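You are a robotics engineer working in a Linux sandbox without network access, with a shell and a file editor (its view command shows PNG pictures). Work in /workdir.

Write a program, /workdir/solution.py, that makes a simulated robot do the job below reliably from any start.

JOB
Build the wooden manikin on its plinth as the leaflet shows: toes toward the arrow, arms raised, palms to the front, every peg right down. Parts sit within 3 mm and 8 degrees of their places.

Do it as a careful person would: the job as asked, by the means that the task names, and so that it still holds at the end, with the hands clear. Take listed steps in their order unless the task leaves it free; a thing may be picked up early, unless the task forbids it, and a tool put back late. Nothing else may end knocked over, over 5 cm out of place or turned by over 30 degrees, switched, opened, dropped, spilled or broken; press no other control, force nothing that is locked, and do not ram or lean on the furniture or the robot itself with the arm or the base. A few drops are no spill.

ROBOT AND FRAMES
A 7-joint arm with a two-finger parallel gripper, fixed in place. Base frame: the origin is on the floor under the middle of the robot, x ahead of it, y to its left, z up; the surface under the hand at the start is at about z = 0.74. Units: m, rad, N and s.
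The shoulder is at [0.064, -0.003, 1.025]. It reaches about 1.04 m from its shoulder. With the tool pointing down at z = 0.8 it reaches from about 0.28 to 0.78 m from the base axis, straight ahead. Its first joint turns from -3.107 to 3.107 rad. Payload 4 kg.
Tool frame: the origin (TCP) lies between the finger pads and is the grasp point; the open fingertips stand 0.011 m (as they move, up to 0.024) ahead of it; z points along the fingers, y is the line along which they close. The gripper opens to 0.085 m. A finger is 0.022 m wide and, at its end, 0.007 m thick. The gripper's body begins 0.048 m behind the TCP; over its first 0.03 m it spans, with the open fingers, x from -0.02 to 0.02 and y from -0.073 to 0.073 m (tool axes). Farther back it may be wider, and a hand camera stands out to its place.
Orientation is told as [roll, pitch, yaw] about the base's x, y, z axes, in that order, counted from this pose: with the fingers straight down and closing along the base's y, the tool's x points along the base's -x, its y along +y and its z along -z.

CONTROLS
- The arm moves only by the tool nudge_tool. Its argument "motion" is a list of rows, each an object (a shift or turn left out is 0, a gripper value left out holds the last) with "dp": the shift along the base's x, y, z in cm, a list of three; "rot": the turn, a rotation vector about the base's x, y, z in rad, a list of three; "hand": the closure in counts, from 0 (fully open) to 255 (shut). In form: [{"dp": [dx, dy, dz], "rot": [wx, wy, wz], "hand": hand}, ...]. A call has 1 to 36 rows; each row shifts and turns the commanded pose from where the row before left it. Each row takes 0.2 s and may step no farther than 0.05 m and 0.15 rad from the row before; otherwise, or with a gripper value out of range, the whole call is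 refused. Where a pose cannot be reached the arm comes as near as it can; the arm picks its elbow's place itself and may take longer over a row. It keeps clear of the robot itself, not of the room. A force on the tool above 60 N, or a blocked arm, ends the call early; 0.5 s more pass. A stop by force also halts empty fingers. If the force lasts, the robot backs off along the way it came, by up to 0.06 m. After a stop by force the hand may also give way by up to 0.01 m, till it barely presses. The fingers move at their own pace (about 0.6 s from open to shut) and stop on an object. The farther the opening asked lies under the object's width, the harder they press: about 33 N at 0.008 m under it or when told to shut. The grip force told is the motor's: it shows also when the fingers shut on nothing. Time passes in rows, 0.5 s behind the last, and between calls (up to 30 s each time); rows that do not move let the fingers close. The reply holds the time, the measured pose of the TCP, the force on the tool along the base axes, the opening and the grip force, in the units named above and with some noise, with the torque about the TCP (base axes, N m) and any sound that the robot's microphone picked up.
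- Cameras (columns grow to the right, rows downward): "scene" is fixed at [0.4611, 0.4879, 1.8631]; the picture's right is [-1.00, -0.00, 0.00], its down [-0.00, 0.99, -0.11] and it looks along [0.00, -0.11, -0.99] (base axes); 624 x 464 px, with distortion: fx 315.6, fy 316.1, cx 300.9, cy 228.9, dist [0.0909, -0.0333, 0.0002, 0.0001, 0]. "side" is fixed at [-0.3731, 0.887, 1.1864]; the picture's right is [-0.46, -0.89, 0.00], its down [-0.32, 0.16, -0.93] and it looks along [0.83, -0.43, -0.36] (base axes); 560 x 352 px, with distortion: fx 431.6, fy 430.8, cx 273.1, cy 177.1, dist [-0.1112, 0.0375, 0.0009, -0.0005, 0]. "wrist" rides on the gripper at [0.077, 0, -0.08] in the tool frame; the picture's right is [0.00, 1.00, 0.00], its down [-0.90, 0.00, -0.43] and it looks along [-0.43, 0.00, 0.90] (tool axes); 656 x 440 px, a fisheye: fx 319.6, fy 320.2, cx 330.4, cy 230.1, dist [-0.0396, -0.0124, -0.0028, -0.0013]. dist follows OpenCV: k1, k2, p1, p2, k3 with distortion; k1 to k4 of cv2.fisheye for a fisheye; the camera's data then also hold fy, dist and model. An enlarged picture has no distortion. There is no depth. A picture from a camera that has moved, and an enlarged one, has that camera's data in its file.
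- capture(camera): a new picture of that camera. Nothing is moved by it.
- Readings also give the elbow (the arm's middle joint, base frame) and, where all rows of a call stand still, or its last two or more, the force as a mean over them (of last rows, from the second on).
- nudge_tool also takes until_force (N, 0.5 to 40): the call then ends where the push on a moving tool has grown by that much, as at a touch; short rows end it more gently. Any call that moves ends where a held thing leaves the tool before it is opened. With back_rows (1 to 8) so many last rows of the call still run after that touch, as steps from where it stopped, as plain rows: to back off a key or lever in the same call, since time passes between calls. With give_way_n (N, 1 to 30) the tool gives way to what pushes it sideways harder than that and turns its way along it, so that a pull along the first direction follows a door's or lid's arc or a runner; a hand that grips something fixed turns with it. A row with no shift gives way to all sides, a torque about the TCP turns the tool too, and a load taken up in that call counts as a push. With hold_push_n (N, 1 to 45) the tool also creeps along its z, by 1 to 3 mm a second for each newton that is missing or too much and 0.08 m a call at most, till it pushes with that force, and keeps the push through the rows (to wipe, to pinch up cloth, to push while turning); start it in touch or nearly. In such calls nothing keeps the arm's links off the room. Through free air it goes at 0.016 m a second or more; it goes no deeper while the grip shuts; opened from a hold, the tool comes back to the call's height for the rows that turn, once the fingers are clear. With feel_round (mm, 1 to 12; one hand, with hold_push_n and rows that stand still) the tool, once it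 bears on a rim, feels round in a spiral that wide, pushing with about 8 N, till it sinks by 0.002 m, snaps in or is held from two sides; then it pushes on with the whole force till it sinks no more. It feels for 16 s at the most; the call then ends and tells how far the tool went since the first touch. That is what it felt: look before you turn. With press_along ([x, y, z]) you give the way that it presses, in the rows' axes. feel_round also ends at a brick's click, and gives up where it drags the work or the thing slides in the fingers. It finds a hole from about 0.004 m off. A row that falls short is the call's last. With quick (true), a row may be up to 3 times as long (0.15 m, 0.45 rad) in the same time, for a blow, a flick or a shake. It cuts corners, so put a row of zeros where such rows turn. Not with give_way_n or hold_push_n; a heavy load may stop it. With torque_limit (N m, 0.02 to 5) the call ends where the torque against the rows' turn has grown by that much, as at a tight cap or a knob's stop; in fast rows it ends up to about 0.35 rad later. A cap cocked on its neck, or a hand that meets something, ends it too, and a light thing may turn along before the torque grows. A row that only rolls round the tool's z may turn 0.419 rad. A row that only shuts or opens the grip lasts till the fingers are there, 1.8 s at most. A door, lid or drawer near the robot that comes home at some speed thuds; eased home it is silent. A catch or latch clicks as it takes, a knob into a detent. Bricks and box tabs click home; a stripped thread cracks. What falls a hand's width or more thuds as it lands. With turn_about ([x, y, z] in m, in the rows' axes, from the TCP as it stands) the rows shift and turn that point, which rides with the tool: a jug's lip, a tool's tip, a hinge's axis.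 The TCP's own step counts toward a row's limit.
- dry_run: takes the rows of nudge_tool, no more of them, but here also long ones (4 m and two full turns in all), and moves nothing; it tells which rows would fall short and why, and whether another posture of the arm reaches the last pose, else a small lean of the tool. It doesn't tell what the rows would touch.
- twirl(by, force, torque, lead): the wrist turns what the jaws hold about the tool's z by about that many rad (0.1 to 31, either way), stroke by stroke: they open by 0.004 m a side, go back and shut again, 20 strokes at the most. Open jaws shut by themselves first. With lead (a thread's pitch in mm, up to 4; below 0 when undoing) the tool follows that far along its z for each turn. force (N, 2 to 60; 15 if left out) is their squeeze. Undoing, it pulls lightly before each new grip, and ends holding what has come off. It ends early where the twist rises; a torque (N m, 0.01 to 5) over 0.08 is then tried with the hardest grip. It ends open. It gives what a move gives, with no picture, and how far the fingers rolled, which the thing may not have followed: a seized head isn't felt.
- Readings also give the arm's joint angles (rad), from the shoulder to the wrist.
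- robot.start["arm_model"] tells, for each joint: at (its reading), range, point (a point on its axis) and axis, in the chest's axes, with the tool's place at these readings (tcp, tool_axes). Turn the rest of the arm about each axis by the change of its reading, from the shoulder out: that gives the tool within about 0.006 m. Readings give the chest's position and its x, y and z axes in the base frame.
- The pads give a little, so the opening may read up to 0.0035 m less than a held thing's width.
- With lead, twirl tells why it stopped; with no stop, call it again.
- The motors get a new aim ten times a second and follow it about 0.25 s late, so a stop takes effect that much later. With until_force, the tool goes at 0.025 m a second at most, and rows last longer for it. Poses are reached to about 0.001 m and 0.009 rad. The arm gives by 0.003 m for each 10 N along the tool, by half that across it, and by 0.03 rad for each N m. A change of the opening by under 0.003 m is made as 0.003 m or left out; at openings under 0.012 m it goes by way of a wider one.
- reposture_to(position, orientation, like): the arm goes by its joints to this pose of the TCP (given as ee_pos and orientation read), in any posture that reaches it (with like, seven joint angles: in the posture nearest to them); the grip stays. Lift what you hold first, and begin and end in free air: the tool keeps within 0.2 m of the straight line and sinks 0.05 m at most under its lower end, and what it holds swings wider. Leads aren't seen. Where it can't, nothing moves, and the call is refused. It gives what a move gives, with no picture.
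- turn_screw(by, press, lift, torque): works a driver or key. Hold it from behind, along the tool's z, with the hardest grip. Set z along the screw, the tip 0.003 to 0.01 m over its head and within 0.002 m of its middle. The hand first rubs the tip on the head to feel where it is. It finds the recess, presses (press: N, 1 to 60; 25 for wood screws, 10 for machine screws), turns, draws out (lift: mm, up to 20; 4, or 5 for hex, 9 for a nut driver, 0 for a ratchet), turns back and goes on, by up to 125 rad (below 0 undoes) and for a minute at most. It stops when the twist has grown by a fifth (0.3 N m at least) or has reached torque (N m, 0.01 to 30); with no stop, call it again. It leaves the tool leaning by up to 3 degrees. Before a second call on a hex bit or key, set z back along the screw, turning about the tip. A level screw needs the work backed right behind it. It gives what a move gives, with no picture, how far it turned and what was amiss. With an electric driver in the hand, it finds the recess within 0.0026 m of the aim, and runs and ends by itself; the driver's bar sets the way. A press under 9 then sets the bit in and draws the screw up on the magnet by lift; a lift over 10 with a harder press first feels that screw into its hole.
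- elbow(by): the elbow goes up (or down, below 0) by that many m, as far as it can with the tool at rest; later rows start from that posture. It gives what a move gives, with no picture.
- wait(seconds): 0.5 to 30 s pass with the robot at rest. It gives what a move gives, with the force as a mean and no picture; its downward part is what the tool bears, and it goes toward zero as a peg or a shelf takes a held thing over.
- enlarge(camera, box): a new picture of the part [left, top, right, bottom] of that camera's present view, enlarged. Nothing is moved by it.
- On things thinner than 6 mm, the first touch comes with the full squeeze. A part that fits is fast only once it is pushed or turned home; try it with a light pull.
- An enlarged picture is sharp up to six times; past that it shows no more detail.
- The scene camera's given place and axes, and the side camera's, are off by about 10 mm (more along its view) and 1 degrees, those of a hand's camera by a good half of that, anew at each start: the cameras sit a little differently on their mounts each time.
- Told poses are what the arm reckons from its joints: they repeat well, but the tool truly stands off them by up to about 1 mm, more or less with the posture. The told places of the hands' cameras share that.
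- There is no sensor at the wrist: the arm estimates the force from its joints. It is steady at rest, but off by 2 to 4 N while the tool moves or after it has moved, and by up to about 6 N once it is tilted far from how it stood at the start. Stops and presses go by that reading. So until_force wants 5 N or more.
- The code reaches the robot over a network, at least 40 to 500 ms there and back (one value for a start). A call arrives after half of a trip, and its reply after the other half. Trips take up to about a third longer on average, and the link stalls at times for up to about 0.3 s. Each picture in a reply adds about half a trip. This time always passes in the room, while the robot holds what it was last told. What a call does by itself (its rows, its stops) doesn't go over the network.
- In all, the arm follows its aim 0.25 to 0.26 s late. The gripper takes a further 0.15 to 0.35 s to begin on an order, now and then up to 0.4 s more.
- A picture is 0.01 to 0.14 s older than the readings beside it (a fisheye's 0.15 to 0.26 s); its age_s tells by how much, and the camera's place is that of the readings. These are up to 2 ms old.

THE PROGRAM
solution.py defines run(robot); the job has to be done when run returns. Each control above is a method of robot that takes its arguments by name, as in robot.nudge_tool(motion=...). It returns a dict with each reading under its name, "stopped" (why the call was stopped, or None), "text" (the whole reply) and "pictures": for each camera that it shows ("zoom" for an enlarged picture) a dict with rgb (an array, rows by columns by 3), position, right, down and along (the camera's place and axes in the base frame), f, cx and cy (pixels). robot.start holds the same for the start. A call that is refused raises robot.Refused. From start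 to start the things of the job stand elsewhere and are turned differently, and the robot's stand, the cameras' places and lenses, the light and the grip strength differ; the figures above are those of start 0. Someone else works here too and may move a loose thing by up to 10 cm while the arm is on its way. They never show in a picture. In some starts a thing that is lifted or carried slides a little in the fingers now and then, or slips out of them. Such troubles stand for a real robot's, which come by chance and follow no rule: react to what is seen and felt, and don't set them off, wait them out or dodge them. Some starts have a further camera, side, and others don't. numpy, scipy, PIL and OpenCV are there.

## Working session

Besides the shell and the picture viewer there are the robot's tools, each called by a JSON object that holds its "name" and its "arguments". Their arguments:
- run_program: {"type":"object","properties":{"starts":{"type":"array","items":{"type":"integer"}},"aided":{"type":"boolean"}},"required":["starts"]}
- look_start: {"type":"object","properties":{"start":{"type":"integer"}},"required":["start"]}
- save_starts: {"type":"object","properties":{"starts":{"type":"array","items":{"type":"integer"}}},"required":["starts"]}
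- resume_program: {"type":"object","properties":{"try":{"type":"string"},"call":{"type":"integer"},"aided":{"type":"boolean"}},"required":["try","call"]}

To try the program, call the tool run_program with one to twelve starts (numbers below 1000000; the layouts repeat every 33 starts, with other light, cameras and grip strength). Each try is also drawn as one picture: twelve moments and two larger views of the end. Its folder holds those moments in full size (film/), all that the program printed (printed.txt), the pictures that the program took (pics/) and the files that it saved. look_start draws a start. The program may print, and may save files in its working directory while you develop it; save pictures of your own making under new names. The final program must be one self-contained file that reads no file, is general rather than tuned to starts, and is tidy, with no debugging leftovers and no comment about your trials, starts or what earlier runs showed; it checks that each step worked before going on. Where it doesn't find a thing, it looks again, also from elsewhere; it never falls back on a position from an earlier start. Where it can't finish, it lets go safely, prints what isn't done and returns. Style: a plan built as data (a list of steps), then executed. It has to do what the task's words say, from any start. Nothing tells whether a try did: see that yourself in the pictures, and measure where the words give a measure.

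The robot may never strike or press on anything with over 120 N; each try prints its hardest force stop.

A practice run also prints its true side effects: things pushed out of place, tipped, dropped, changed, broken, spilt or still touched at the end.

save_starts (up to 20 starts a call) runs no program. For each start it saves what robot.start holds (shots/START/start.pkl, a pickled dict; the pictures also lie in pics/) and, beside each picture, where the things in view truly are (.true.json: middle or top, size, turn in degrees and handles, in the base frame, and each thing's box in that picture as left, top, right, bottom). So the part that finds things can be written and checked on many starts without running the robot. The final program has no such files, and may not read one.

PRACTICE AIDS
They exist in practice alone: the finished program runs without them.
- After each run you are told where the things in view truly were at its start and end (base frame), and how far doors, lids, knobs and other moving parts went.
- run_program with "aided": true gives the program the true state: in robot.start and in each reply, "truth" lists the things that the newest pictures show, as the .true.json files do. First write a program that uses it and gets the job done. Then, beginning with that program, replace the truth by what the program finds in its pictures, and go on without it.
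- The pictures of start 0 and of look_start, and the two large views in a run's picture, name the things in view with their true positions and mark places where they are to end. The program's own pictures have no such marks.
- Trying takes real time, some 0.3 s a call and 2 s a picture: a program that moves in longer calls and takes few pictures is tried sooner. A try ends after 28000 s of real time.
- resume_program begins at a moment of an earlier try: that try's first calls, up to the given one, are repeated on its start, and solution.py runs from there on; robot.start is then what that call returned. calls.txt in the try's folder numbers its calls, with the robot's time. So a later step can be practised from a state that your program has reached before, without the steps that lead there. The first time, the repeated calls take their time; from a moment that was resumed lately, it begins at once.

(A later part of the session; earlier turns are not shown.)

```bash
        for k in range(4):
            views = self.wide_views() if k % 2 else self.eyes.look_around(near, None, 4 + k, distances=(0.33,))
            keep('again', (self.corners, views))  # dev
            self.search(Survey(self.room, self.corners, views))
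            if kind not in self.missing():
                return
        raise Trouble(f'a {kind.name} is not to be found')

    def follow_plinth(self):
        """Checks where the plinth stands; if it has been moved, the figure has gone with it."""
        room, before = self.room, self.room.plinth
        level = slack((0.2, 0.2, 5), (10, 10, 0.2))
        views = self.eyes.look_around(before.middle, 0.23, 2, distances=(0.3,))
        seen = fit(before, views, room.things(before), (2, 2, 2, 1.5, 1, 0.6), level)
        log('   plinth', (seen.middle - before.middle) * 1e3, '%.2f' % support(seen, views, room.things(before)))  # dev
        if support(seen, views, room.things(before)) < 0.35:
            room.unknown_height = max(part.skin[:, 2].max() for part in (before, *room.built.values())) - room.table
            try:
                room.plinth = None
                seen = Survey(room, self.corners, self.wide_views()).plinth()
                views = self.eyes.look_around(seen.middle, 0.26, 3, distances=(max(0.3, room.unknown_height + 0.17),))
                seen = fit(Part(PLINTH, shifted(seen.pose, Z * (room.table - TABLE))), views, (), WIDE, level)
            finally:
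                room.plinth, room.unknown_height = before, 0.0
            if support(seen, views) < 0.3:
                raise Trouble('the plinth is not to be found')
            seen = arrow_forward(seen, views)
        motion = seen.pose @ inverse(before.pose)
        for part in (before, *room.built.values()):
            part.pose = motion @ part.pose
'''),
])
edit('40_plan.py',[
("OPEN_BY = 8 * MM ","OPEN_BY = 6.5 * MM "),
("OPEN_BY = 6.5 * MM                  #","OPEN_BY = 6.5 * MM                #"),
('''        grips, self.widths, _ = grip_table(kind)
        self.tools = T @ grips
        self.costs = self.rough_costs(self.tools, self.widths)
        self.surcharges = {}
''','''        self.surcharges = {}

    @cached_property
    def costs(self):
        grips, widths, _ = grip_table(self.kind)
        return self.rough_costs(self.pose @ grips, widths)
'''),
('''            self.surcharges[k] = self.surcharge(self.tools[k], self.widths[k]) if grip_fits(self.kind, k) else np.inf
        return self.surcharges[k]
''','''            grips, widths, _ = grip_table(self.kind)
            self.surcharges[k] = self.surcharge(self.pose @ grips[k], widths[k]) if grip_fits(self.kind, k) else np.inf
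        return self.surcharges[k]

    def cost_as_held(self, held, width):
        """What it costs to leave a part here as it lies in the fingers; this may come closer to things than a plan."""
        tool = self.pose @ inverse(held.pose)
        cost = self.rough_costs(tool[None], np.array([width]), 1 * MM)[0]
        return cost + self.surcharge(tool, width, 1 * MM) if cost < np.inf else cost
'''),
("    def rough_costs(self, tools, widths):","    def rough_costs(self, tools, widths, leeway=0.0):"),
("np.where(tilt < 78 * DEG,","np.where(tilt < 78 * DEG + 150 * leeway,"),
("self.nearness(height - min(","self.nearness(height + leeway - min("),
("np.where(margin > 0.02,","np.where(margin > 0.02 - 30 * leeway,"),
("    def surcharge(self, tool, width):","    def surcharge(self, tool, width, leeway=0.0):"),
("gap = min(gap, shape.gap(apply(inverse(T), self.cloud)), self","gap = min(gap, shape.gap(apply(inverse(T), self.cloud)) + leeway, self"),
('''            if best:
                break
        return best
''','''            if best:
                break
        return best

    def rest_for(self, held, width, near):
        """Where and how to put down a part as it lies in the fingers."""
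        places = self.free_places(near)
        rests = [rest for place in places for rest in self.rest_sites(held.kind, place)]
        costs = [rest.cost_as_held(held, width) + (rest.pose[2, 2] > 0.99) for rest in rests]
        if min(costs) < np.inf:
            return rests[np.argmin(costs)].pose
        tool = flat_pose(*places[0], heading(places[0])) @ pose(DOWN)
        return raised(tool, self.room.table - Shape(width + OPEN_BY, held).lowest(tool)) @ held.pose

    def pressing_pose(self, part):
        """The pose in which the shut fingertips rest on a built part, right above its peg."""
        top = part.kind.corners[np.hypot(*part.kind.corners[:, :2].T) < 0.01, 2].max()
        cloud, shape = self.room.cloud(part.middle, part), Shape(0.0)
        tools = np.array([backed_off(pose(turn(Z * side) @ turn(Y * tilt) @ turn(Z * roll) @ DOWN, apply(part.pose, Z * top)), fingertip(0.0))
                          for tilt, side, roll in itertools.product((0, 0.25), *[np.arange(8) * np.pi / 4] * 2)])
        merits = [min(self.room.gap(raised(tool, -4 * MM), shape, cloud), 0.015, margin / 20) - 0.1 * tool[2, 2]
                  for tool, margin in zip(tools, self.room.linkage.solve(tools)[1])]
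        return tools[np.argmax(merits)]
'''),
])
E
cat > /workdir/dev/src/50_job.py <<'E'


# ---------------------------------------------------------------- the job

@dataclass(frozen=True)
class Step:
    name: str
    kind: Kind
    sockets: tuple        # (the name of a part, the number of its socket) for each peg
    turn: float = 0.0     # about the vertical, from the plinth


# The leaflet's order; it leaves free which side of a pair comes first.
PLAN = [
    Step('right foot', FOOT, (('plinth', 0),)),
    Step('left foot', FOOT, (('plinth', 1),)),
    Step('right shin', SHIN, (('right foot', 0),)),
    Step('left shin', SHIN, (('left foot', 0),)),
    Step('right thigh', THIGH, (('right shin', 0),)),
    Step('left thigh', THIGH, (('left shin', 0),)),
    Step('hips', HIPS, (('right thigh', 0), ('left thigh', 0))),
    Step('chest', CHEST, (('hips', 0),)),
    Step('head', HEAD, (('chest', 0),)),
    Step('right upper arm', UPPER_ARM, (('chest', 1),), np.pi),
    Step('left upper arm', UPPER_ARM, (('chest', 2),)),
    Step('right forearm', FOREARM, (('right upper arm', 0),)),
    Step('left forearm', FOREARM, (('left upper arm', 0),)),
    Step('right hand', HAND, (('right forearm', 0),)),
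    Step('left hand', HAND, (('left forearm', 0),)),
]

# Where a peg tries for its socket: mm away from the camera, and sideways.
SEARCH = [(0, 0), (0, 0), (1, 0), (-1, 0), (0, 1), (0, -1), (2, 0), (-2, 0)]
SEATED = 1.0 * MM         # a part that stands no higher than this is right down
PATIENCE = 8              # tries in a row without a step forward


class Hand:
    """Takes, holds and puts down parts."""

    def __init__(self, eyes, finder):
        self.eyes, self.finder, self.arm, self.room = eyes, finder, eyes.arm, eyes.room

    def look_again(self, part):
        """Corrects a loose part's pose by a close picture."""
        views, others = [self.eyes.close_up(part.middle, 2.6 * part.kind.radius)], self.room.things(part)
        seen = fit(part, views, others, NEAR, slack((2, 2, 3), (2, 2, 0.5)))
        share = support(seen, views, others)
        log('   at pick', (seen.middle - part.middle) * 1e3, difference(seen.pose, part.pose)[0] / DEG, '%.2f' % share)  # dev
        if share < 0.5:
            keep('gone', (part, views))  # dev
            self.room.lose(part)
            raise Trouble(f'a {part.kind.name} is not where it was')
        part.pose = seen.pose

    def take(self, part, move):
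        arm, tip = self.arm, Z * fingertip(move.width)
        arm.open_to(move.width + OPEN_BY)
        arm.travel(backed_off(part.pose @ move.grip))
        self.look_again(part)
        tool = part.pose @ move.grip
        arm.settle(backed_off(tool), tip)
        blocked = arm.straight(tool, 0.005, until_force=7)
        if not blocked:
            arm.settle(tool, tip)
            log('   open %.1f' % (arm.opening * 1e3 - move.width * 1e3), (apply(arm.tool, tip) - apply(tool, tip)) * 1e3)  # dev
            arm.open_to(0.0)
        log('   closed %.1f for %.1f' % (arm.opening * 1e3, move.width * 1e3), arm.force, arm.reply['grasp_force'])  # dev
        if blocked or abs(arm.opening - move.width + 0.5 * MM) > 3.5 * MM:
            self.room.lose(part)
            arm.open_to(max(arm.opening, move.width) + OPEN_BY)
            arm.straight(backed_off(arm.tool), 0.01)
            raise Trouble(f'the fingers did not close on the {part.kind.name}')
        self.room.loose.remove(part)
        held = inverse(arm.tool) @ part.pose
        arm.held = Part(part.kind, shifted(held, -Y * apply(held @ move.grip, tip)[1]))
        arm.nudge([row(Z * 0.003)] * 5 + [row(Z * 0.01)] * 3)

    def picture(self, rested=False):
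        return self.eyes.close_up(self.arm.load.middle, 2.3 * self.arm.held.kind.radius + 0.012, rested)

    def measure(self, views, others=()):
        """Finds how the part lies in the fingers, also after it has slid; tells whether it was seen well."""
        tool, before = self.arm.tool, self.arm.load
        views = [view.carried_to(tool) for view in views]
        pads = apply(tool, Z * (fingertip(self.arm.opening) - 0.01))
        pivot = apply(inverse(before.pose), pads)

        def fitted(swing, shift, reaches, turns, shifts):
            start = Part(before.kind, moved(before.pose, np.r_[tool[:3, 1] * swing * DEG, shift], pads))
            part = fit(start, views, others, reaches, slack(turns, shifts, tool[:3, :3]), pivot, sockets=True)
            return support(part, views, others), part

        share, part = fitted(0, 0 * Z, FINE, (2, 2, 3), 0.5)
        found = [fitted(swing, 0 * Z, NEAR, (2.5, 8, 4), (4, 0.6, 4)) for swing in (0, -6, 6, -13, 13, -21, 21)]
        if max(share, *(f[0] for f in found)) < 0.62:
            found += [fitted(swing, shift, WIDE[1:], (5, 15, 6), (8, 1, 8)) for swing in np.arange(-5, 6) * 11
                      for shift in (0 * Z, -0.008 * Z, 0.008 * tool[:3, 2])]
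        if max(f[0] for f in found) > share + 0.07:
            share, part = max(found, key=lambda f: f[0])
        turned_part, lead = squared(part, views, others, 6 * DEG)
        part = turned_part if lead > 1 else part
        log('   in hand', (apply(part.pose, pivot) - pads) @ tool[:3, :3] * 1e3, difference(part.pose, before.pose)[0] @ tool[:3, :3] / DEG, 'sup %.2f' % share, 'w %.1f' % (self.arm.opening * 1e3))  # dev
        if share < 0.6: keep('held', (part, views[-1], before))  # dev
        if share > 0.38:
            self.arm.held = Part(part.kind, inverse(tool) @ part.pose)
        return share > 0.38

    def let_go(self):
        """Opens the fingers and draws them back; gives the part."""
        arm, part = self.arm, self.arm.load
        arm.held = None
        arm.open_to(arm.opening + OPEN_BY)
        arm.straight(backed_off(arm.tool), 0.005)
        return part

    def put_down(self, rest=None):
        """Sets the held part on the table, at a site if it can, and looks how it lies."""
        arm = self.arm
        for _ in range(2):
            self.measure([self.picture()])
            if not rest or rest.cost_as_held(arm.held, arm.opening) == np.inf:
                rest = Planner(self.room).rest_for(arm.held, arm.opening, arm.tool[:3, 3])
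            tool = rest.pose @ inverse(arm.held.pose)
            arm.travel(raised(tool))
        if not arm.straight(raised(tool, 0.005), 0.005, until_force=6):
            arm.settle(raised(tool, 0.005), arm.held.middle)
            arm.slide(-Z * 0.007, 0.001, until_force=5)
        part = self.let_go()
        self.room.lose(part)
        self.finder.examine(part.middle)


class Builder:
    """Works through the plan."""

    def __init__(self, robot):
        self.room = Room(Linkage(robot.start))
        self.arm = Arm(robot, self.room)
        _CLOCK[0] = self.arm  # dev
        self.eyes = Eyes(robot, self.arm)
        self.finder = Finder(robot, self.eyes, [step.kind for step in PLAN])
        self.hand = Hand(self.eyes, self.finder)
        self.under_way = None           # the step whose part has been lifted, but not yet seen in its place

    # ------------------------------------------------------------ the figure

    def parents(self, step):
        return [self.room.plinth if name == 'plinth' else self.room.built[name] for name, _ in step.sockets]

    def mouths(self, step):
        return np.array([apply(part.pose, part.kind.sockets[k]) for part, (_, k) in zip(self.parents(step), step.sockets)])

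    def goal(self, step):
        """Where a step's part belongs, by where the parts under it are."""
        mouths = self.mouths(step)
        yaw = heading(mouths[1] - mouths[0]) if len(mouths) > 1 else heading(self.room.plinth.pose[:3, 0]) + step.turn
        return flat_pose(*mouths.mean(0), yaw)

    def measure_parents(self, step, views):
        """Corrects the poses of the parts under a step; tells whether they were seen well."""
        for part in self.parents(step):
            others = self.room.things(part)
            stiffness = slack((0.2, 0.2, 1) if part.kind is PLINTH else (0.7, 0.7, 1.5), (1.5, 1.5, 0.3))
            seen = fit(part, views, others, NEAR, stiffness, sockets=True)
            share = support(seen, views, others)
            log('   socket', part.kind.name, (seen.middle - part.middle) * 1e3, difference(seen.pose, part.pose)[0] / DEG, '%.2f' % share)  # dev
            if share < 0.35:
                keep('socket', (part, views))  # dev
                return False
            part.pose = seen.pose
        return True

    def inspect(self, step):
        """Measures how a built part sits; gives how far it stands above its place."""
        part, views = self.room.built[step.name], []
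        for _ in range(3):
            views += self.eyes.look_around(part.middle - Z * 0.01, 0.13, 2, views, best_slant=0.9, distances=(0.22,))
            self.measure_parents(step, views)
            goal, others = self.goal(step), self.room.things(part)
            found = [fit(Part(part.kind, raised(goal, height * MM)), views, others, NEAR,
                         slack((2 + height, 2 + height, 3), (0.7, 0.7, 3)), 0 * Z, sockets=True) for height in (0, 3, 6, 9)]
            seen = max(found, key=lambda p: support(p, views, others))
            spin, shift = difference(seen.pose, goal)
            log('   SITS', step.name, shift * 1e3, spin / DEG, '%.2f' % support(seen, views, others))  # dev
            keep('sits', (step.name, seen, views))  # dev
            if support(seen, views, others) > 0.5 and np.linalg.norm(shift[:2]) < 2.5 * MM:
                part.pose = seen.pose
                return shift[2]
        self.room.lose(part)
        raise Trouble(f'the {step.name} is not in its place')

    def press(self, part, proud):
        """Presses a part down with the shut fingertips."""
        self.arm.open_to(0.0)
        tool = Planner(self.room).pressing_pose(part)
        self.arm.travel(raised(tool, 0.025))
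        self.arm.settle(raised(tool, 0.005), Z * fingertip(0.0))
        self.arm.slide(-Z * (proud + 0.01), 0.001, until_force=8)
        log('   pressed', (self.arm.tool - tool)[:3, 3] * 1e3, self.arm.force)  # dev
        self.arm.slide(Z * (proud + 0.03), 0.005)

    def make_sure(self, step):
        """Sees to it that a built part is right down."""
        for _ in range(3):
            proud = self.inspect(step)
            if proud < SEATED:
                return
            self.press(self.room.built[step.name], proud)
        if self.inspect(step) > 2 * SEATED:
            self.room.loose.append(self.room.built.pop(step.name))
            raise Trouble(f'the {step.name} does not go down')

    def review(self):
        """Checks the plinth, and the topmost parts, which show that those under them are in place too."""
        self.finder.follow_plinth()
        for step in reversed(PLAN):
            bearing = {name for other in PLAN if other.name in self.room.built for name, _ in other.sockets}
            if step.name in self.room.built and step.name not in bearing:
                self.make_sure(step)

    # ------------------------------------------------------------ pegs into sockets

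    def tool_for(self, step):
        """The best pose of the tool that has the held part in its place."""
        held = self.arm.held
        sites = Planner(self.room).goal_sites(step.kind, self.goal(step))
        costs = [site.cost_as_held(held, self.arm.opening) + np.linalg.norm(difference(site.pose, self.aim)[0]) * 2 for site in sites]
        if min(costs) == np.inf:
            raise Trouble(f'the {step.name} cannot be set in as it lies in the fingers')
        self.aim = sites[np.argmin(costs)].pose
        return self.aim @ inverse(held.pose)

    def spying_poses(self, step):
        """Two poses above the goal from which the camera sees past the held part to the sockets."""
        arm, shape, cloud = self.arm, self.arm.shape(), self.room.cloud(self.mouths(step).mean(0))
        tool = self.tool_for(step)
        rim = np.vstack([mouth + turned([(-4 * MM, 9 * MM)])[::2] for mouth in self.mouths(step)])
        solids = gripper(arm.opening)[1][:7] + [planes @ inverse(arm.held.pose) for planes in arm.held.kind.faces]
        shifts, merits = [], []
        for shift in itertools.product(*[np.arange(-2, 3) * 0.015] * 2, (0.028, 0.045)):
            T = shifted(tool, shift)
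            if arm.linkage.solve(T)[1][0] > 0 and self.room.gap(T, shape, cloud) > 4 * MM:
                hidden = np.any([crosses(planes, self.eyes.mount[:3, 3], apply(inverse(T), rim)) for planes in solids], 0)
                shifts.append(shift)
                merits.append(-hidden.mean() - 3 * np.linalg.norm(shift))
        if not shifts:
            raise Trouble(f'there is no room above the place of the {step.name}')
        shifts, sight = np.array(shifts), unit(rim.mean(0) - apply(tool, self.eyes.mount[:3, 3]))
        last = shifts[np.argmax(merits)]
        first = shifts[np.argmax(merits + 8 * np.minimum(np.linalg.norm(np.cross(shifts - last, sight), axis=1), 0.05))]
        return shifted(tool, first), shifted(tool, last)

    def take_aim(self, step):
        """Measures the held part and its sockets from right above them."""
        sockets = []
        for tool in self.spying_poses(step):
            self.arm.travel(tool)
            if step.kind is FOOT:
                sockets.append(self.eyes.close_up(self.room.plinth.middle, 0.19))
            else:
                sockets.append(self.eyes.close_up(self.mouths(step).mean(0) - Z * 0.012, 0.1))
            if not self.hand.measure([self.hand.picture(True)]):
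                raise Trouble(f'the {step.name} is not seen well in the fingers')
            sockets[-1].hiding = [self.arm.load]
        keep('aim', (step.name, self.parents(step), sockets, self.arm.load))  # dev
        if not self.measure_parents(step, sockets):
            raise Trouble(f'the place of the {step.name} is not seen where it was')

    def line_up(self, step, height, offset):
        """Brings the held part upright to a height over its place, and so far beside it."""
        for k in range(5):
            view = self.hand.picture()
            if k == 0:
                self.hand.measure([view], self.parents(step))
            tool = self.tool_for(step)
            away = unit((self.aim[:3, 3] - view.eye) * (1, 1, 0))
            tool = shifted(tool, Z * height + (offset[0] * away + offset[1] * np.cross(Z, away)) * MM)
            tip = apply(self.arm.held.pose, -Z * PEG)
            if not self.arm.trim(tool, tip):
                break
        log('   lined up', k, (apply(self.arm.tool, tip) - apply(tool, tip)) * 1e3, difference(self.arm.tool, tool)[0] / DEG)  # dev
        keep('over', (step.name, self.parents(step), view, self.arm.load))  # dev

    def miss(self, step):
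        """How far the held part is from its place."""
        return self.arm.load.pose[:3, 3] - self.goal(step)[:3, 3]

    def insert(self, step):
        """Brings the held part over its sockets, pushes it home and lets go."""
        arm, clear = self.arm, PEG + 3 * MM
        self.take_aim(step)
        arm.travel(raised(self.tool_for(step), 0.024))
        arm.straight(raised(self.tool_for(step), clear), 0.005, until_force=6)
        height, stuck = clear, 0
        for offset in SEARCH:
            self.line_up(step, height, (0, 0) if stuck else offset)
            base = arm.force  # dev
            stopped = arm.slide(-Z * (self.miss(step)[2] + 2.5 * MM), 0.001, until_force=6 + 2 * stuck)
            log('   down to %.1f' % (self.miss(step)[2] * 1e3), arm.force - base, bool(stopped))  # dev
            view = self.hand.picture()
            self.hand.measure([view], self.parents(step))
            keep('down', (step.name, self.parents(step), view, arm.load))  # dev
            miss = self.miss(step)
            log('   miss', miss * 1e3)  # dev
            centred = np.linalg.norm(miss[:2]) < 3 * MM and arm.load.pose[2, 2] > np.cos(9 * DEG)
            if centred and miss[2] < (2, 3.5, 5.5)[stuck] * MM:
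                self.room.built[step.name] = Part(step.kind, self.goal(step))
                self.hand.let_go()
                return
            if centred and miss[2] < 7.5 * MM and stuck < 2:
                height, stuck = miss[2] + 1 * MM, stuck + 1
            else:
                height, stuck = clear, 0
                arm.slide(Z * (height - miss[2]), 0.002)
        raise Trouble(f'the {step.name} does not find its socket')

    # ------------------------------------------------------------ the course of the work

    def pending(self):
        return [step for step in PLAN if step.name not in self.room.built]

    def choose(self, steps):
        """Which of some like steps to take first, with which part and move, so that the other one stays easy too."""
        parts = [part for part in self.room.loose if part.kind is steps[0].kind]
        options = []
        for step, part in itertools.product(steps, parts):
            move = Planner(self.room).next_move(part, self.goal(step))
            if move:
                planner = Planner(self.room.after(step.name, part, self.goal(step)))
                later = [planner.next_move(other, self.goal(last))
                         for last, other in itertools.product(steps, parts) if last is not step and other is not part]
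                options.append((move.cost + sum(m.cost if m else 20 for m in later), step, part, move))
        if not options:
            raise Trouble(f'there is no way to take a {steps[0].kind.name}')
        return min(options, key=lambda option: option[0])[1:]

    def advance(self):
        """Builds the next part in, or brings it to where it can be taken better."""
        steps = [step for step in self.pending() if step.kind is self.pending()[0].kind]
        if all(part.kind is not steps[0].kind for part in self.room.loose):
            self.finder.find_again(steps[0].kind)
        step, part, move = self.choose(steps)
        log('==', step.name, 'cost %.2f' % move.cost, 'final' if move.target.final else 'rest %.0f' % (np.arccos(move.target.pose[2, 2]) / DEG), 'w %.1f' % (move.width * 1e3), 'tilts %.0f %.0f' % tuple(np.arccos(-(T @ move.grip)[2, 2]) / DEG for T in (part.pose, move.target.pose)), 'tcp', move.grip[:3, 3] * 1e3)  # dev
        self.hand.take(part, move)
        self.under_way, self.aim = step, move.target.pose
        if move.target.final:
            self.insert(step)
            self.make_sure(step)
        else:
            self.hand.put_down(move.target)
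        self.under_way = None

    def recover(self):
        """After trouble with a lifted part: frees the hand, and checks the figure."""
        step = self.under_way
        self.arm.slide(Z * 0.025, 0.005)
        if self.arm.held:
            self.hand.put_down()
        elif step in self.pending() and all(name == 'plinth' or name in self.room.built for name, _ in step.sockets):
            fallen = self.room.last_seen.pop(step.kind, None)
            if fallen is not None and np.linalg.norm(fallen - self.goal(step)[:3, 3]) < 0.075:
                self.room.built[step.name] = Part(step.kind, self.goal(step))
            elif fallen is not None:
                self.room.last_seen[step.kind] = fallen
        self.review()
        self.under_way = None

    def build(self):
        self.arm.slide(Z * max(0.0, 1.07 - self.arm.tool[2, 3]))
        self.finder.explore()
        keep('room', dict(table=self.room.table, edges=self.room.edges, leaflet=self.room.leaflet, trays=self.room.trays, plinth=self.room.plinth, loose=self.room.loose, errors=self.arm.errors))  # dev
        log('explored; missing', [k.name for k in self.finder.missing()], 'surveys', self.finder.surveys, self.arm.errors * 1e3)  # dev
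        best, tries = 0, 0
        while tries < PATIENCE:
            try:
                if self.under_way:
                    self.recover()
                if not self.pending():
                    self.review()
                    return
                self.advance()
            except Trouble as trouble:
                print('Trouble:', trouble)
                log('TROUBLE', trouble)  # dev
            best, tries = (len(self.room.built), 0) if len(self.room.built) > best else (best, tries + 1)
        raise Trouble('there were too many tries in vain')

    def withdraw(self):
        """Lets go of what is held, and takes the hand well away from the figure."""
        if self.arm.held:
            self.hand.put_down()
        if self.room.plinth:
            side = heading(self.room.plinth.middle)
            side -= 0.7 * (np.sign(side) or 1)
            self.arm.travel(flat_pose(0, 0, 0, side) @ pose(DOWN, (0.5, 0, 1.1)))


def run(robot):
    _LOG[0] = _LOG[0] or open('log.txt', 'w')  # dev
    builder = Builder(robot)
    for phase in (builder.build, builder.withdraw):
        try:
            phase()
        except Trouble as trouble:
            print('Given up:', trouble)
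    left = [step.name for step in builder.pending()]
    print('Not done: ' + ', '.join(left) if left else 'The manikin is built.')
    log('END', left, 'cpu %.0f' % _time.process_time())  # dev
E
cd /workdir/tmp; python3 - <<'E'
from ed import edit
edit('40_plan.py',[("            return rests[np.argmin(costs)].pose\n","            return rests[np.argmin(costs)]\n"),
("        return raised(tool, self.room.table - Shape(width + OPEN_BY, held).lowest(tool)) @ held.pose\n",
"        tool = raised(tool, self.room.table - Shape(min(width + OPEN_BY, FULL_OPENING), held).lowest(tool))\n        return Site(self.room, held.kind, tool @ held.pose, rests[0].cloud)\n")])
edit('/workdir/dev/devhead.py',[("(PLINTH, *KINDS)","(PLINTH, *KINDS, *TRAYS)")])
edit('/workdir/dev/mock.py',[(("            for t in R['trays']:","        else:"),"            self.boxes=[shifted(t.pose,-Z*dz) for t in R['trays']]; self.boxes=[apply(T,t.kind.corners) for T,t in zip(self.boxes,R['trays'])]\n"),
("self.leaflet=R['leaflet']\n","self.leaflet=R['leaflet']+(R['leaflet'][3]-R['leaflet'][0])*np.array([.03,.03,0,0]*2)[:,None]\n")])
E
cat > conv.py <<'E'
import sys; sys.path.insert(0,'/workdir/dev')
from dv import *
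import glob
from lib import _pack
LOG[0]=sys.stdout
for s in (0,3,4,9):
    d=f'/workdir/runs/016_start{s}/'
    R=unpack(pickle.load(open(glob.glob(d+'k*room.pkl')[0],'rb'))); corners,wide=unpack(pickle.load(open(d+'k001_wide.pkl','rb')))
    st=pickle.load(open(f'/workdir/shots/{s}/start.pkl','rb')); room=Room(Linkage(st))
    for v in wide: v.correct(R['errors'])
    room.edges=R['edges']; room.plinth=R['plinth']; room.table=R['table']; t=time.time()
    S=Survey(room,corners,wide); room.leaflet=S.leaflet(); room.trays=S.trays(); print('t',time.time()-t)
    for v in wide: room.mark_wood(v)
    P,sh=S.wood(); print('t',time.time()-t,[int(w) for _,w in heaps(P,sh,[],[])])
    room.loose=R['loose']; P,sh=S.wood(P); print('t',time.time()-t,'left',[(h[:2].round(3),int(w)) for h,w in heaps(P,sh,room.parts(),[])])
    if s==3:
        for f in sorted(glob.glob(d+'k*miss.pkl')):
            spot,views=unpack(pickle.load(open(f,'rb')))
            if np.linalg.norm(spot[:2]-(.6,-.517))<.01:
                for v in views: room.mark_wood(v)
                p,q=identify(spot,views,room,[HAND],False); print(p.middle,q)
        room.loose.append(p)
    R.update(trays=room.trays,leaflet=room.leaflet,loose=room.loose); pickle.dump(_pack(R),open(f'/workdir/rooms/{s}.pkl','wb'))
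E
python3 conv.py
```

```text
 leaflet [0.89, 0.6] [0.5  0.83] 45.76390521368891
    long tray 0.91 [651.65 285.09 749.16] [-0.45  1.16 -0.  ]
    small tray 0.89 [506.25 224.51 749.16] [-0.25 -0.2   0.  ]
    short tray 0.82 [285.96 688.63 749.16] [ 2.03  0.16 -0.  ]
t 4.874110460281372
t 7.851080417633057 [625, 502, 448, 419, 379, 324, 318, 316, 299, 241, 156, 136, 113, 103, 99, 98, 85, 84, 76, 69, 56, 25, 23, 17, 15, 15, 14, 13, 13, 10]
t 8.256593942642212 left [(array([0.43, 0.41]), 85), (array([0.15, 0.72]), 14), (array([0.38, 0.46]), 6), (array([0.48, 0.38]), 4), (array([0.51, 0.48]), 4), (array([0.47, 0.52]), 2), (array([0.45, 0.38]), 2), (array([0.54, 0.45]), 2)]
 leaflet [0.93, 0.65] [0.78 0.07] 5.157473509659718
    long tray 0.94 [ 509.64 -359.66  748.83] [ 1.02 -0.12  0.  ]
    short tray 0.92 [441.23 153.37 748.83] [ 0.07 -1.15  0.  ]
    small tray 0.89 [ 365.37 -299.77  748.82] [-0.09  0.66 -0.  ]
t 3.673362970352173
t 7.18047308921814 [701, 667, 297, 286, 225, 211, 209, 207, 188, 154, 147, 101, 76, 73, 65, 48, 46, 39, 37, 35, 30, 11, 6, 6, 2, 2]
t 7.389301300048828 left [(array([ 0.6 , -0.52]), 30), (array([0.47, 0.31]), 7), (array([ 0.52, -0.04]), 6), (array([0.35, 0.4 ]), 2)]
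[ 0.6  -0.52  0.76] 0.8518648211285256
[ 0.6  -0.52  0.76] 0.79894444732797
 leaflet [0.94, 0.75] [0.8  0.07] 0.0
    short tray 0.99 [509.83 161.5  748.82] [-0.17  0.5  -0.  ]
    small tray 0.97 [ 365.45 -299.44  748.82] [-0.55  1.56 -0.  ]
    long tray 0.94 [ 510.44 -359.51  748.82] [ 0.44  1.49 -0.  ]
t 3.4937057495117188
t 6.619440793991089 [793, 739, 366, 299, 282, 266, 258, 241, 235, 227, 202, 121, 106, 101, 92, 78, 74, 60, 59, 56, 42, 27, 19, 11, 10, 9, 8, 8, 6, 6]
t 6.928163528442383 left [(array([ 0.51, -0.01]), 27), (array([0.47, 0.31]), 9), (array([0.35, 0.4 ]), 8), (array([ 0.44, -0.02]), 4), (array([ 0.48, -0.11]), 3), (array([ 0.57, -0.02]), 3), (array([ 0.57, -0.07]), 2)]
 leaflet [0.87, 0.79] [0.49 0.76] 45.50702954852415
    short tray 0.95 [252.27 652.5  748.61] [ 0.11  0.75 -0.  ]
    long tray 0.94 [614.92 249.09 748.61] [ 0.68 -0.67  0.  ]
    small tray 0.90 [470.67 188.74 748.61] [ 0.15 -0.35  0.  ]
t 3.517369508743286
t 6.360475063323975 [724, 524, 452, 403, 390, 354, 349, 320, 260, 233, 228, 133, 113, 105, 87, 84, 72, 68, 59, 58, 49, 35, 31, 22, 22, 21, 18, 15, 14, 13]
t 6.757181644439697 left [(array([0.46, 0.43]), 31), (array([-0.11,  0.81]), 22), (array([0.42, 0.36]), 21), (array([-0.19,  0.73]), 18), (array([-0.16,  0.76]), 14), (array([0.42, 0.45]), 13), (array([0.5 , 0.42]), 8), (array([-0.07,  0.84]), 7), (array([0.12, 0.69]), 6), (array([0.09, 0.89]), 6), (array([0.45, 0.47]), 4), (array([0.21, 0.68]), 4), (array([-0.12,  0.76]), 2), (array([ 0.69, -0.2 ]), 2), (array([0.04, 0.9 ]), 2), (array([-0.03,  0.67]), 2)]
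```

```bash
cd /workdir; ls; ls dev dev/src tmp rooms; wc -l dev/src/*.py dev/*.py
```

```text
dev
pics
rooms
runs
shots
solution.py
start0
tmp
dev:
P.json
Pout.json
__pycache__
base.py
brief.py
collect.py
data.py
devhead.py
dv.py
exp1.py
exp2.py
exp3.py
exp4.py
exp5.py
fitshape.py
lib.py
mock.py
mont.py
shp.py
src
src_016

dev/src:
00_head.py
10_models.py
20_vision.py
30_arm.py
35_finding.py
40_plan.py
50_job.py

rooms:
0.pkl
3.pkl
4.pkl
9.pkl

tmp:
a.png
all_scene.png
all_side.png
all_wrist.png
b.png
built.py
c.py
c2.py
c3.py
c4.py
c5.py
col.pkl
conv.py
ed.py
fit0.png
fit1.png
g.py
gt.pkl
i.py
ins.py
j.py
j0.txt
j1.txt
j2.py
k.py
l.py
m.py
m2.py
o.py
p.py
p2.py
q.py
r.py
room.py
s.py
s1.py
s2.py
s3.py
t.py
t2.py
t3.py
u.py
u.txt
v.py
w.py
   131 dev/src/00_head.py
   205 dev/src/10_models.py
   376 dev/src/20_vision.py
   353 dev/src/30_arm.py
   391 dev/src/35_finding.py
   194 dev/src/40_plan.py
   409 dev/src/50_job.py
    99 dev/base.py
    10 dev/brief.py
    44 dev/collect.py
     5 dev/data.py
    29 dev/devhead.py
    26 dev/dv.py
    60 dev/exp1.py
    20 dev/exp2.py
    29 dev/exp3.py
    11 dev/exp4.py
    26 dev/exp5.py
    97 dev/fitshape.py
     8 dev/lib.py
   126 dev/mock.py
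    14 dev/mont.py
    84 dev/shp.py
  2747 total
```

```bash
cd /workdir; cat dev/src/00*.py dev/src/10*.py
```

```text
"""Builds the wooden manikin on its plinth, in the leaflet's order.

The hand camera is calibrated on the plinth, and every part is found by fitting its outline to
enlarged pictures. Each step of PLAN takes one part, measures it in the fingers, pushes its peg
home and looks whether it sits. Lengths are in metres, except in the part drawings (millimetres).
Poses are 4 x 4 matrices in the base frame.
"""
import copy
import itertools
from dataclasses import dataclass
from functools import cached_property, lru_cache

import cv2
import numpy as np
from scipy import ndimage
from scipy.spatial import ConvexHull, cKDTree
from scipy.spatial.transform import Rotation

MM = 0.001
DEG = np.pi / 180
X, Y, Z = np.eye(3)
DOWN = np.diag([-1.0, 1.0, -1.0])


class Trouble(Exception):
    """A step did not work, and may be tried again."""


# ---------------------------------------------------------------- geometry

def unit(v):
    v = np.asarray(v, float)
    return v / np.linalg.norm(v, axis=-1, keepdims=True)


def turn(vector):
    return cv2.Rodrigues(np.asarray(vector, float))[0]


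def turn_vector(R):
    return Rotation.from_matrix(R).as_rotvec()


def pose(R=np.eye(3), p=(0, 0, 0)):
    T = np.eye(4)
    T[:3, :3], T[:3, 3] = R, p
    return T


def flat_pose(x, y, z, yaw=0.0):
    return pose(turn(Z * yaw), (x, y, z))


def inverse(T):
    return pose(T[:3, :3].T, -T[:3, :3].T @ T[:3, 3])


def apply(T, points):
    return np.asarray(points) @ T[:3, :3].T + T[:3, 3]


def shifted(T, shift):
    return pose(T[:3, :3], T[:3, 3] + shift)


def moved(T, step, pivot):
    """A pose turned about a pivot by a step's first half, and shifted by its second."""
    R = turn(step[:3])
    return pose(R @ T[:3, :3], R @ (T[:3, 3] - pivot) + pivot + step[3:])


def difference(A, B):
    """The turn vector and the shift that lead from pose B to pose A."""
    return turn_vector(A[:3, :3] @ B[:3, :3].T), A[:3, 3] - B[:3, 3]


def tipped_up(direction):
    """The shortest turn that takes a direction to the vertical."""
    direction = unit(direction)
    axis = np.cross(direction, Z)
    sine = np.linalg.norm(axis)
    return turn((axis / sine if sine > 1e-9 else X) * np.arctan2(sine, direction[2]))


def heading(v):
    return float(np.arctan2(v[1], v[0]))


def wrapped(angle, period=2 * np.pi):
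    return (angle + period / 2) % period - period / 2


def thinned(points, cell):
    """One of the points from each cell of a grid."""
    keys = np.round(points / cell).astype(np.int64) @ 100000 ** np.arange(points.shape[1])
    return points[np.unique(keys, return_index=True)[1]]


def box_corners(low, high):
    return np.array(list(itertools.product(*zip(low, high))), float)


def skin(corners, cell):
    """Points all over the convex hull of some corners."""
    points = [corners]
    for a, b, c in corners[ConvexHull(corners).simplices]:
        n = int(max(np.linalg.norm([b - a, c - a, c - b], axis=1)) / cell * 1.5) + 1
        i, j = np.triu_indices(n + 1)
        points.append(a + np.outer(i, b - a) / n + np.outer(j - i, c - a) / n)
    return thinned(np.vstack(points), cell)


def faces(corners):
    """The planes (normal, offset) that bound the convex hull of some corners."""
    planes = ConvexHull(corners).equations
    return planes[np.unique(np.round(planes * (300, 300, 300, 20000)), axis=0, return_index=True)[1]]


def beyond(planes, points):
    """How far points lie outside a convex solid; less than the truth off its edges."""
    return (points @ planes[:, :3].T + planes[:, 3]).max(-1)


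def crosses(planes, eye, points):
    """Whether the line of sight to each point runs through a convex solid."""
    start = planes[:, :3] @ eye + planes[:, 3]
    rate = (points - eye) @ planes[:, :3].T + 1e-12
    share = -start / rate
    enter = np.where(rate < 0, share, 0).max(1)
    return enter < np.where(rate > 0, share, 1).min(1).clip(None, 1)


# ---------------------------------------------------------------- the parts
# A part's origin is the root of its peg, z runs up the figure and the figure faces -y.

TABLE = 0.74
TRAY_HEIGHT = 17.5 * MM
PLINTH_HEIGHT = 20 * MM
PEG = 10.5 * MM
LEAFLET = np.array([(x, y, z) for y in (-0.22, 0.22) for x, z in ((-0.008, 0), (0.15, 0.25), (0.24, 0.25), (0.24, 0))])
MOUTH, BORE, CHAMFER = 3.75 * MM, 2.95 * MM, 0.8 * MM


def turned(rings, squash=1.0):
    """A turned piece from (height, radius) pairs; squash flattens it from front to back."""
    a = np.arange(32) * np.pi / 16
    return np.vstack([np.c_[r * np.cos(a), r * squash * np.sin(a), np.full(32, z)] for z, r in rings])


def ball(x, z, radius, top):
    a = np.linspace(-1.5, np.arcsin((top - z) / radius), 13)
    return turned(zip(z + radius * np.sin(a), radius * np.cos(a))) + X * x


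def peg(x=0):
    return np.vstack([box_corners((x - 3, -3, -10.1), (x + 3, 3, 0)),
                      box_corners((x - 2.6, -2.6, -10.5), (x + 2.6, 2.6, -10.1))])


def shoe(sections, bevel=1.8):
    """A bevelled block from (y, half width at the sole, half width at the top, height) sections."""
    points = []
    for i, (y, sole, top, height) in enumerate(sections):
        inward = -1 if i == 0 else 1 if i == len(sections) - 1 else 0
        for width, z, up in ((sole, 0, 1), (top, height, -1)):
            for a, b, c in bevel * np.array([(0, 1, 1), (1, 1, 0), (1, 0, 1), (.3, 1, .3), (.42, .42, .42)]):
                points += [(side * (width - a), y + inward * b, z + up * c) for side in (-1, 1)]
    return np.array(points)


def steady_ups(pieces):
    """The directions that can point up when a body of convex pieces rests on a flat top."""
    hulls = [ConvexHull(piece) for piece in pieces]
    weight = np.average([skin(piece, 3 * MM).mean(0) for piece in pieces], 0, [hull.volume for hull in hulls])
    hull = ConvexHull(np.vstack(pieces))
    spokes, normals = hull.points[hull.simplices] - weight, hull.equations[:, :3]
    sides = np.einsum('ijk,ik->ij', np.cross(spokes, np.roll(spokes, 1, 1)), normals)
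    return -normals[(sides > -1e-9).all(1) | (sides < 1e-9).all(1)]


@dataclass(eq=False)
class Kind:
    name: str
    pieces: list      # convex pieces
    sockets: list     # the middle of each socket's mouth
    ways: int         # in how many turns about z it looks the same
    rests: list       # directions that point up when it lies or stands on a flat top
    grips: list       # (point, closing line, cost)

    def __post_init__(self):
        self.pieces = [np.asarray(piece, float) * MM for piece in self.pieces]
        self.sockets = [np.array(socket, float) * MM for socket in self.sockets]
        self.grips = [(np.array(point) * MM, unit(line), cost) for point, line, cost in self.grips]
        self.corners = np.vstack(self.pieces)
        self.middle = (self.corners.min(0) + self.corners.max(0)) / 2
        self.skin = np.vstack([skin(piece, 2.5 * MM) for piece in self.pieces])
        self.sparse_skin = thinned(self.skin, 7 * MM)
        self.faces = [faces(piece) for piece in self.pieces]
        self.radius = np.linalg.norm(self.corners - self.middle, axis=1).max()
        self.turns = [flat_pose(0, 0, 0, 2 * np.pi * k / self.ways) for k in range(self.ways)]
        steady = steady_ups(self.pieces)
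        self.rests = [steady[np.argmax(steady @ up)] for up in self.rests]

    def resting(self, up, yaw, x=0.0, y=0.0):
        """Its pose on the table with a direction of its own pointing up, and its middle over a place."""
        R = turn(Z * yaw) @ tipped_up(up)
        return pose(R, (*((x, y) - (R @ self.middle)[:2]), TABLE - (self.corners @ R[2]).min()))


def all_round(point, cost, axis=Z):
    """Grips across a round piece, closing from any side."""
    return [(point, turn(unit(axis) * a) @ Y, cost) for a in np.arange(12) * np.pi / 12]


END_TO_END = ((0, 0, 10), Z, 1.0)

TRAYS = [Kind(name, [box_corners((-x / 2, -y / 2, -TRAY_HEIGHT / MM), (x / 2, y / 2, 0))], [], 2, [Z], [])
         for name, x, y in (('long tray', 250, 150), ('short tray', 230, 150), ('small tray', 110, 50))]
PLINTH = Kind('plinth', [box_corners((-70, -52.5, -20), (70, 52.5, 0))],
              [(-17, 7.5, 0), (17, 7.5, 0)], 1, [Z], [])
ARROW = np.array([(-12, -38, 0), (12, -38, 0), (0, -50, 0)]) * MM
FOOT = Kind('foot',
            [shoe([(11, 7, 6.7, 14.3), (-8.1, 8.2, 7.8, 14.4), (-28.1, 10.2, 9.7, 8.7), (-40.2, 6.5, 6.2, 5.8)]),
             ball(0, 21.2, 8, 26), peg()],
            [(0, 0, 26)], 1, [(0, .28, .96), X, -X],
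            [((0, -2, 8), X, 0), ((0, 0, 3.5), Y, 0.8), END_TO_END, *all_round((0, 0, 21.2), 0.6)])
SHIN = Kind('shin', [turned([(0, 6.25), (16, 8.45), (37.8, 9.05), (53, 7.2)]), ball(0, 58.7, 9.05, 64), peg()],
            [(0, 0, 64)], 4, [Z, X], [*all_round((0, 0, 37.8), 0), *all_round((0, 0, 58.7), 0.8), END_TO_END])
THIGH = Kind('thigh', [turned([(0, 7.85), (16.4, 11.05), (39.1, 12.2), (54.5, 9.8)]), ball(0, 59.7, 10.5, 66), peg()],
             [(0, 0, 66)], 4, [Z, X], [*all_round((0, 0, 39.1), 0), *all_round((0, 0, 59.7), 0.8), END_TO_END])
HIPS = Kind('hips',
            [turned([(0, 26.1), (6.4, 29.4), (19.7, 27.5), (23.8, 26.1), (36.5, 19.1)], .62),
             ball(0, 39, 15, 48), peg(-17), peg(17)],
            [(0, 0, 48)], 2, [Z, Y], [((0, 0, 8), Y, 0), ((0, 0, 8), X, 0.5), *all_round((0, 0, 39), 0.9)])
CHEST = Kind('chest',
             [turned([(0, 16), (8, 21), (27.4, 27.3), (36.5, 28.3), (41.4, 27), (46.6, 20.1)], .64),
              ball(0, 53.3, 8, 58), ball(-35, 43.6, 9, 49), ball(35, 43.6, 9, 49), peg()],
             [(0, 0, 58), (-35, 0, 49), (35, 0, 49)], 2, [Z, (0, 1, .21)],
             [((0, 0, 35), Y, 0), ((0, 0, 31), X, 0.6), END_TO_END, *all_round((0, 0, 53.3), 1.1)])
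HEAD = Kind('head',
            [turned([(5.6, 5.9), (14.3, 12.2), (17.4, 13.8), (29.7, 16.5), (34.1, 16.7), (42.2, 13.9),
                     (45.4, 12.05), (48.1, 8.75), (50.6, 2.5)]), turned([(0, 6.2), (6.6, 6.2)]), peg()],
            [], 4, [Z, (1, 0, .25)], [*all_round((0, 0, 32.5), 0), END_TO_END])
UPPER_ARM = Kind('upper arm',
                 [turned([(0, 7.25), (13, 8.2), (29.2, 7.15), (41.2, 5.85)]) @ turn(Y * 75.5 * DEG).T + (5.55, 0, 9.55),
                  turned([(0, 6.8), (5.9, 9.1), (9.5, 9), (14.4, 7.75), (17.9, 3.35), (18.3, .5)]),
                  ball(52, 23.7, 8, 28.5), peg()],
                 [(52, 0, 28.5)], 1, [(-.45, 0, .89), Y, -Y, (.2, .6, -.8), (.2, -.6, -.8)],
                 [((0, 0, 7.5), Y, 0), ((0, 0, 8), (52, 0, 15.7), 1.0), ((0, 0, 8), Z, 1.2),
                  *all_round((19, 0, 13), 0.3, (4, 0, 1)), *all_round((52, 0, 23.7), 1.5)])
FOREARM = Kind('forearm', [turned([(0, 6.45), (10.6, 7.7), (24.6, 7.55), (34.5, 6.1)]), ball(0, 41.5, 7.5, 46), peg()],
               [(0, 0, 46)], 4, [Z, X], [*all_round((0, 0, 24.6), 0), *all_round((0, 0, 41.5), 0.8), END_TO_END])
HAND = Kind('hand', [turned([(0, 7.5), (12.1, 10.8), (24.6, 10.05), (28.2, 9.1), (36, 4.05)], .55), peg()],
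            [], 2, [Z, Y], [((0, 0, 19), Y, 0), ((0, 0, 17), X, 0.3), END_TO_END])
KINDS = (FOOT, SHIN, THIGH, HIPS, CHEST, HEAD, UPPER_ARM, FOREARM, HAND)


@dataclass(eq=False)
class Part:
    kind: Kind
    pose: np.ndarray

    @property
    def middle(self):
        return apply(self.pose, self.kind.middle)

    @property
    def pieces(self):
        return [apply(self.pose, piece) for piece in self.kind.pieces]

    @property
    def skin(self):
        return apply(self.pose, self.kind.skin)


# ---------------------------------------------------------------- the gripper, in the tool's frame

FULL_OPENING = 0.085
PAD_LENGTH, PAD_WIDTH = 37.5 * MM, 22 * MM


def fingertip(opening):
    """How far the fingertips stand ahead of the TCP."""
    return np.sqrt(0.0575 ** 2 - (opening / 2 - 0.0055) ** 2) - 0.033


@lru_cache(maxsize=None)
def gripper_shape(opening_mm):
    w, tip = opening_mm / 2, fingertip(opening_mm * MM) / MM
    swing = np.arcsin((42.5 - 5.5) / 57.5) - np.arcsin((w - 5.5) / 57.5) - 0.13
    hinge = np.array([30.6 + 31.8 * np.cos(swing), -83 + 31.8 * np.sin(swing)])
    outlines = [(11, [(w, tip), (w + 7.5, tip), (w + 14.5, tip - 25), (w + 14.5, tip - 38), (w, tip - 38)]),
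                (13.5, [(w + 2, tip - 37), (w + 16, tip - 33), (w + 32, tip - 47), (w + 2, tip - 50)]),
                (20, [(w + 2, tip - 40), (w + 32, tip - 47), hinge + (7, 0), (37, -95), (7, -80)])]
    pieces = [np.array([(x, side * y, z) for x in (-half, half) for y, z in outline])
              for half, outline in outlines for side in (-1, 1)]
    pieces += [box_corners((-31, -25, -95), (31, 25, -60)),
               turned([(-85, 39), (-140, 39), (-155, 46), (-310, 46)])[::4] * (1.05, 1.05, 1),
               box_corners((-58, -18, -114), (0, 18, -74)),
               box_corners((0, -45, -165), (73, 45, -135)),
               np.vstack([box_corners((64, -14, -108), (100, 14, -83)), box_corners((30, -8, -125), (40, 8, -100))])]
    pieces = [piece * MM for piece in pieces]
    return pieces, [faces(piece) for piece in pieces]


def gripper(opening):
    """The convex pieces of the fingers, the body and the camera, and their faces."""
    return gripper_shape(round(opening / MM * 2) / 2)


class Shape:
    """The gripper and what it holds, as convex pieces that each keep a margin around them."""

    MARGINS = np.array([0, 0, 1, 1, 3, 3, 3, 8, 8, 8, 8]) * MM

    def __init__(self, opening, held=None):
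        pieces, planes = gripper(opening)
        margins = list(self.MARGINS)
        if held:
            box = apply(held.pose, box_corners(held.kind.corners.min(0), held.kind.corners.max(0)))
            pieces, planes, margins = pieces + [box], planes + [faces(box)], margins + [0]
        self.planes = np.vstack([p - (0, 0, 0, margin) for p, margin in zip(planes, margins)])
        self.starts = np.cumsum([0] + [len(p) for p in planes[:-1]])
        self.corners = np.vstack(pieces)
        self.margins = np.repeat(margins, [len(piece) for piece in pieces])
        self.low, self.high = self.corners.min(0) - 0.04, self.corners.max(0) + 0.04

    def lowest(self, tools):
        """The height of its lowest point at some tool poses."""
        return (tools[..., 2, :3] @ self.corners.T - self.margins).min(-1) + tools[..., 2, 3]

    def gap(self, points):
        """Its distance from some points in the tool's frame, up to 0.04 m."""
        points = points[((points > self.low) & (points < self.high)).all(1)]
        sides = self.planes[:, :3] @ points.T + self.planes[:, 3:]
        return np.maximum.reduceat(sides, self.starts).min(initial=0.04)
```

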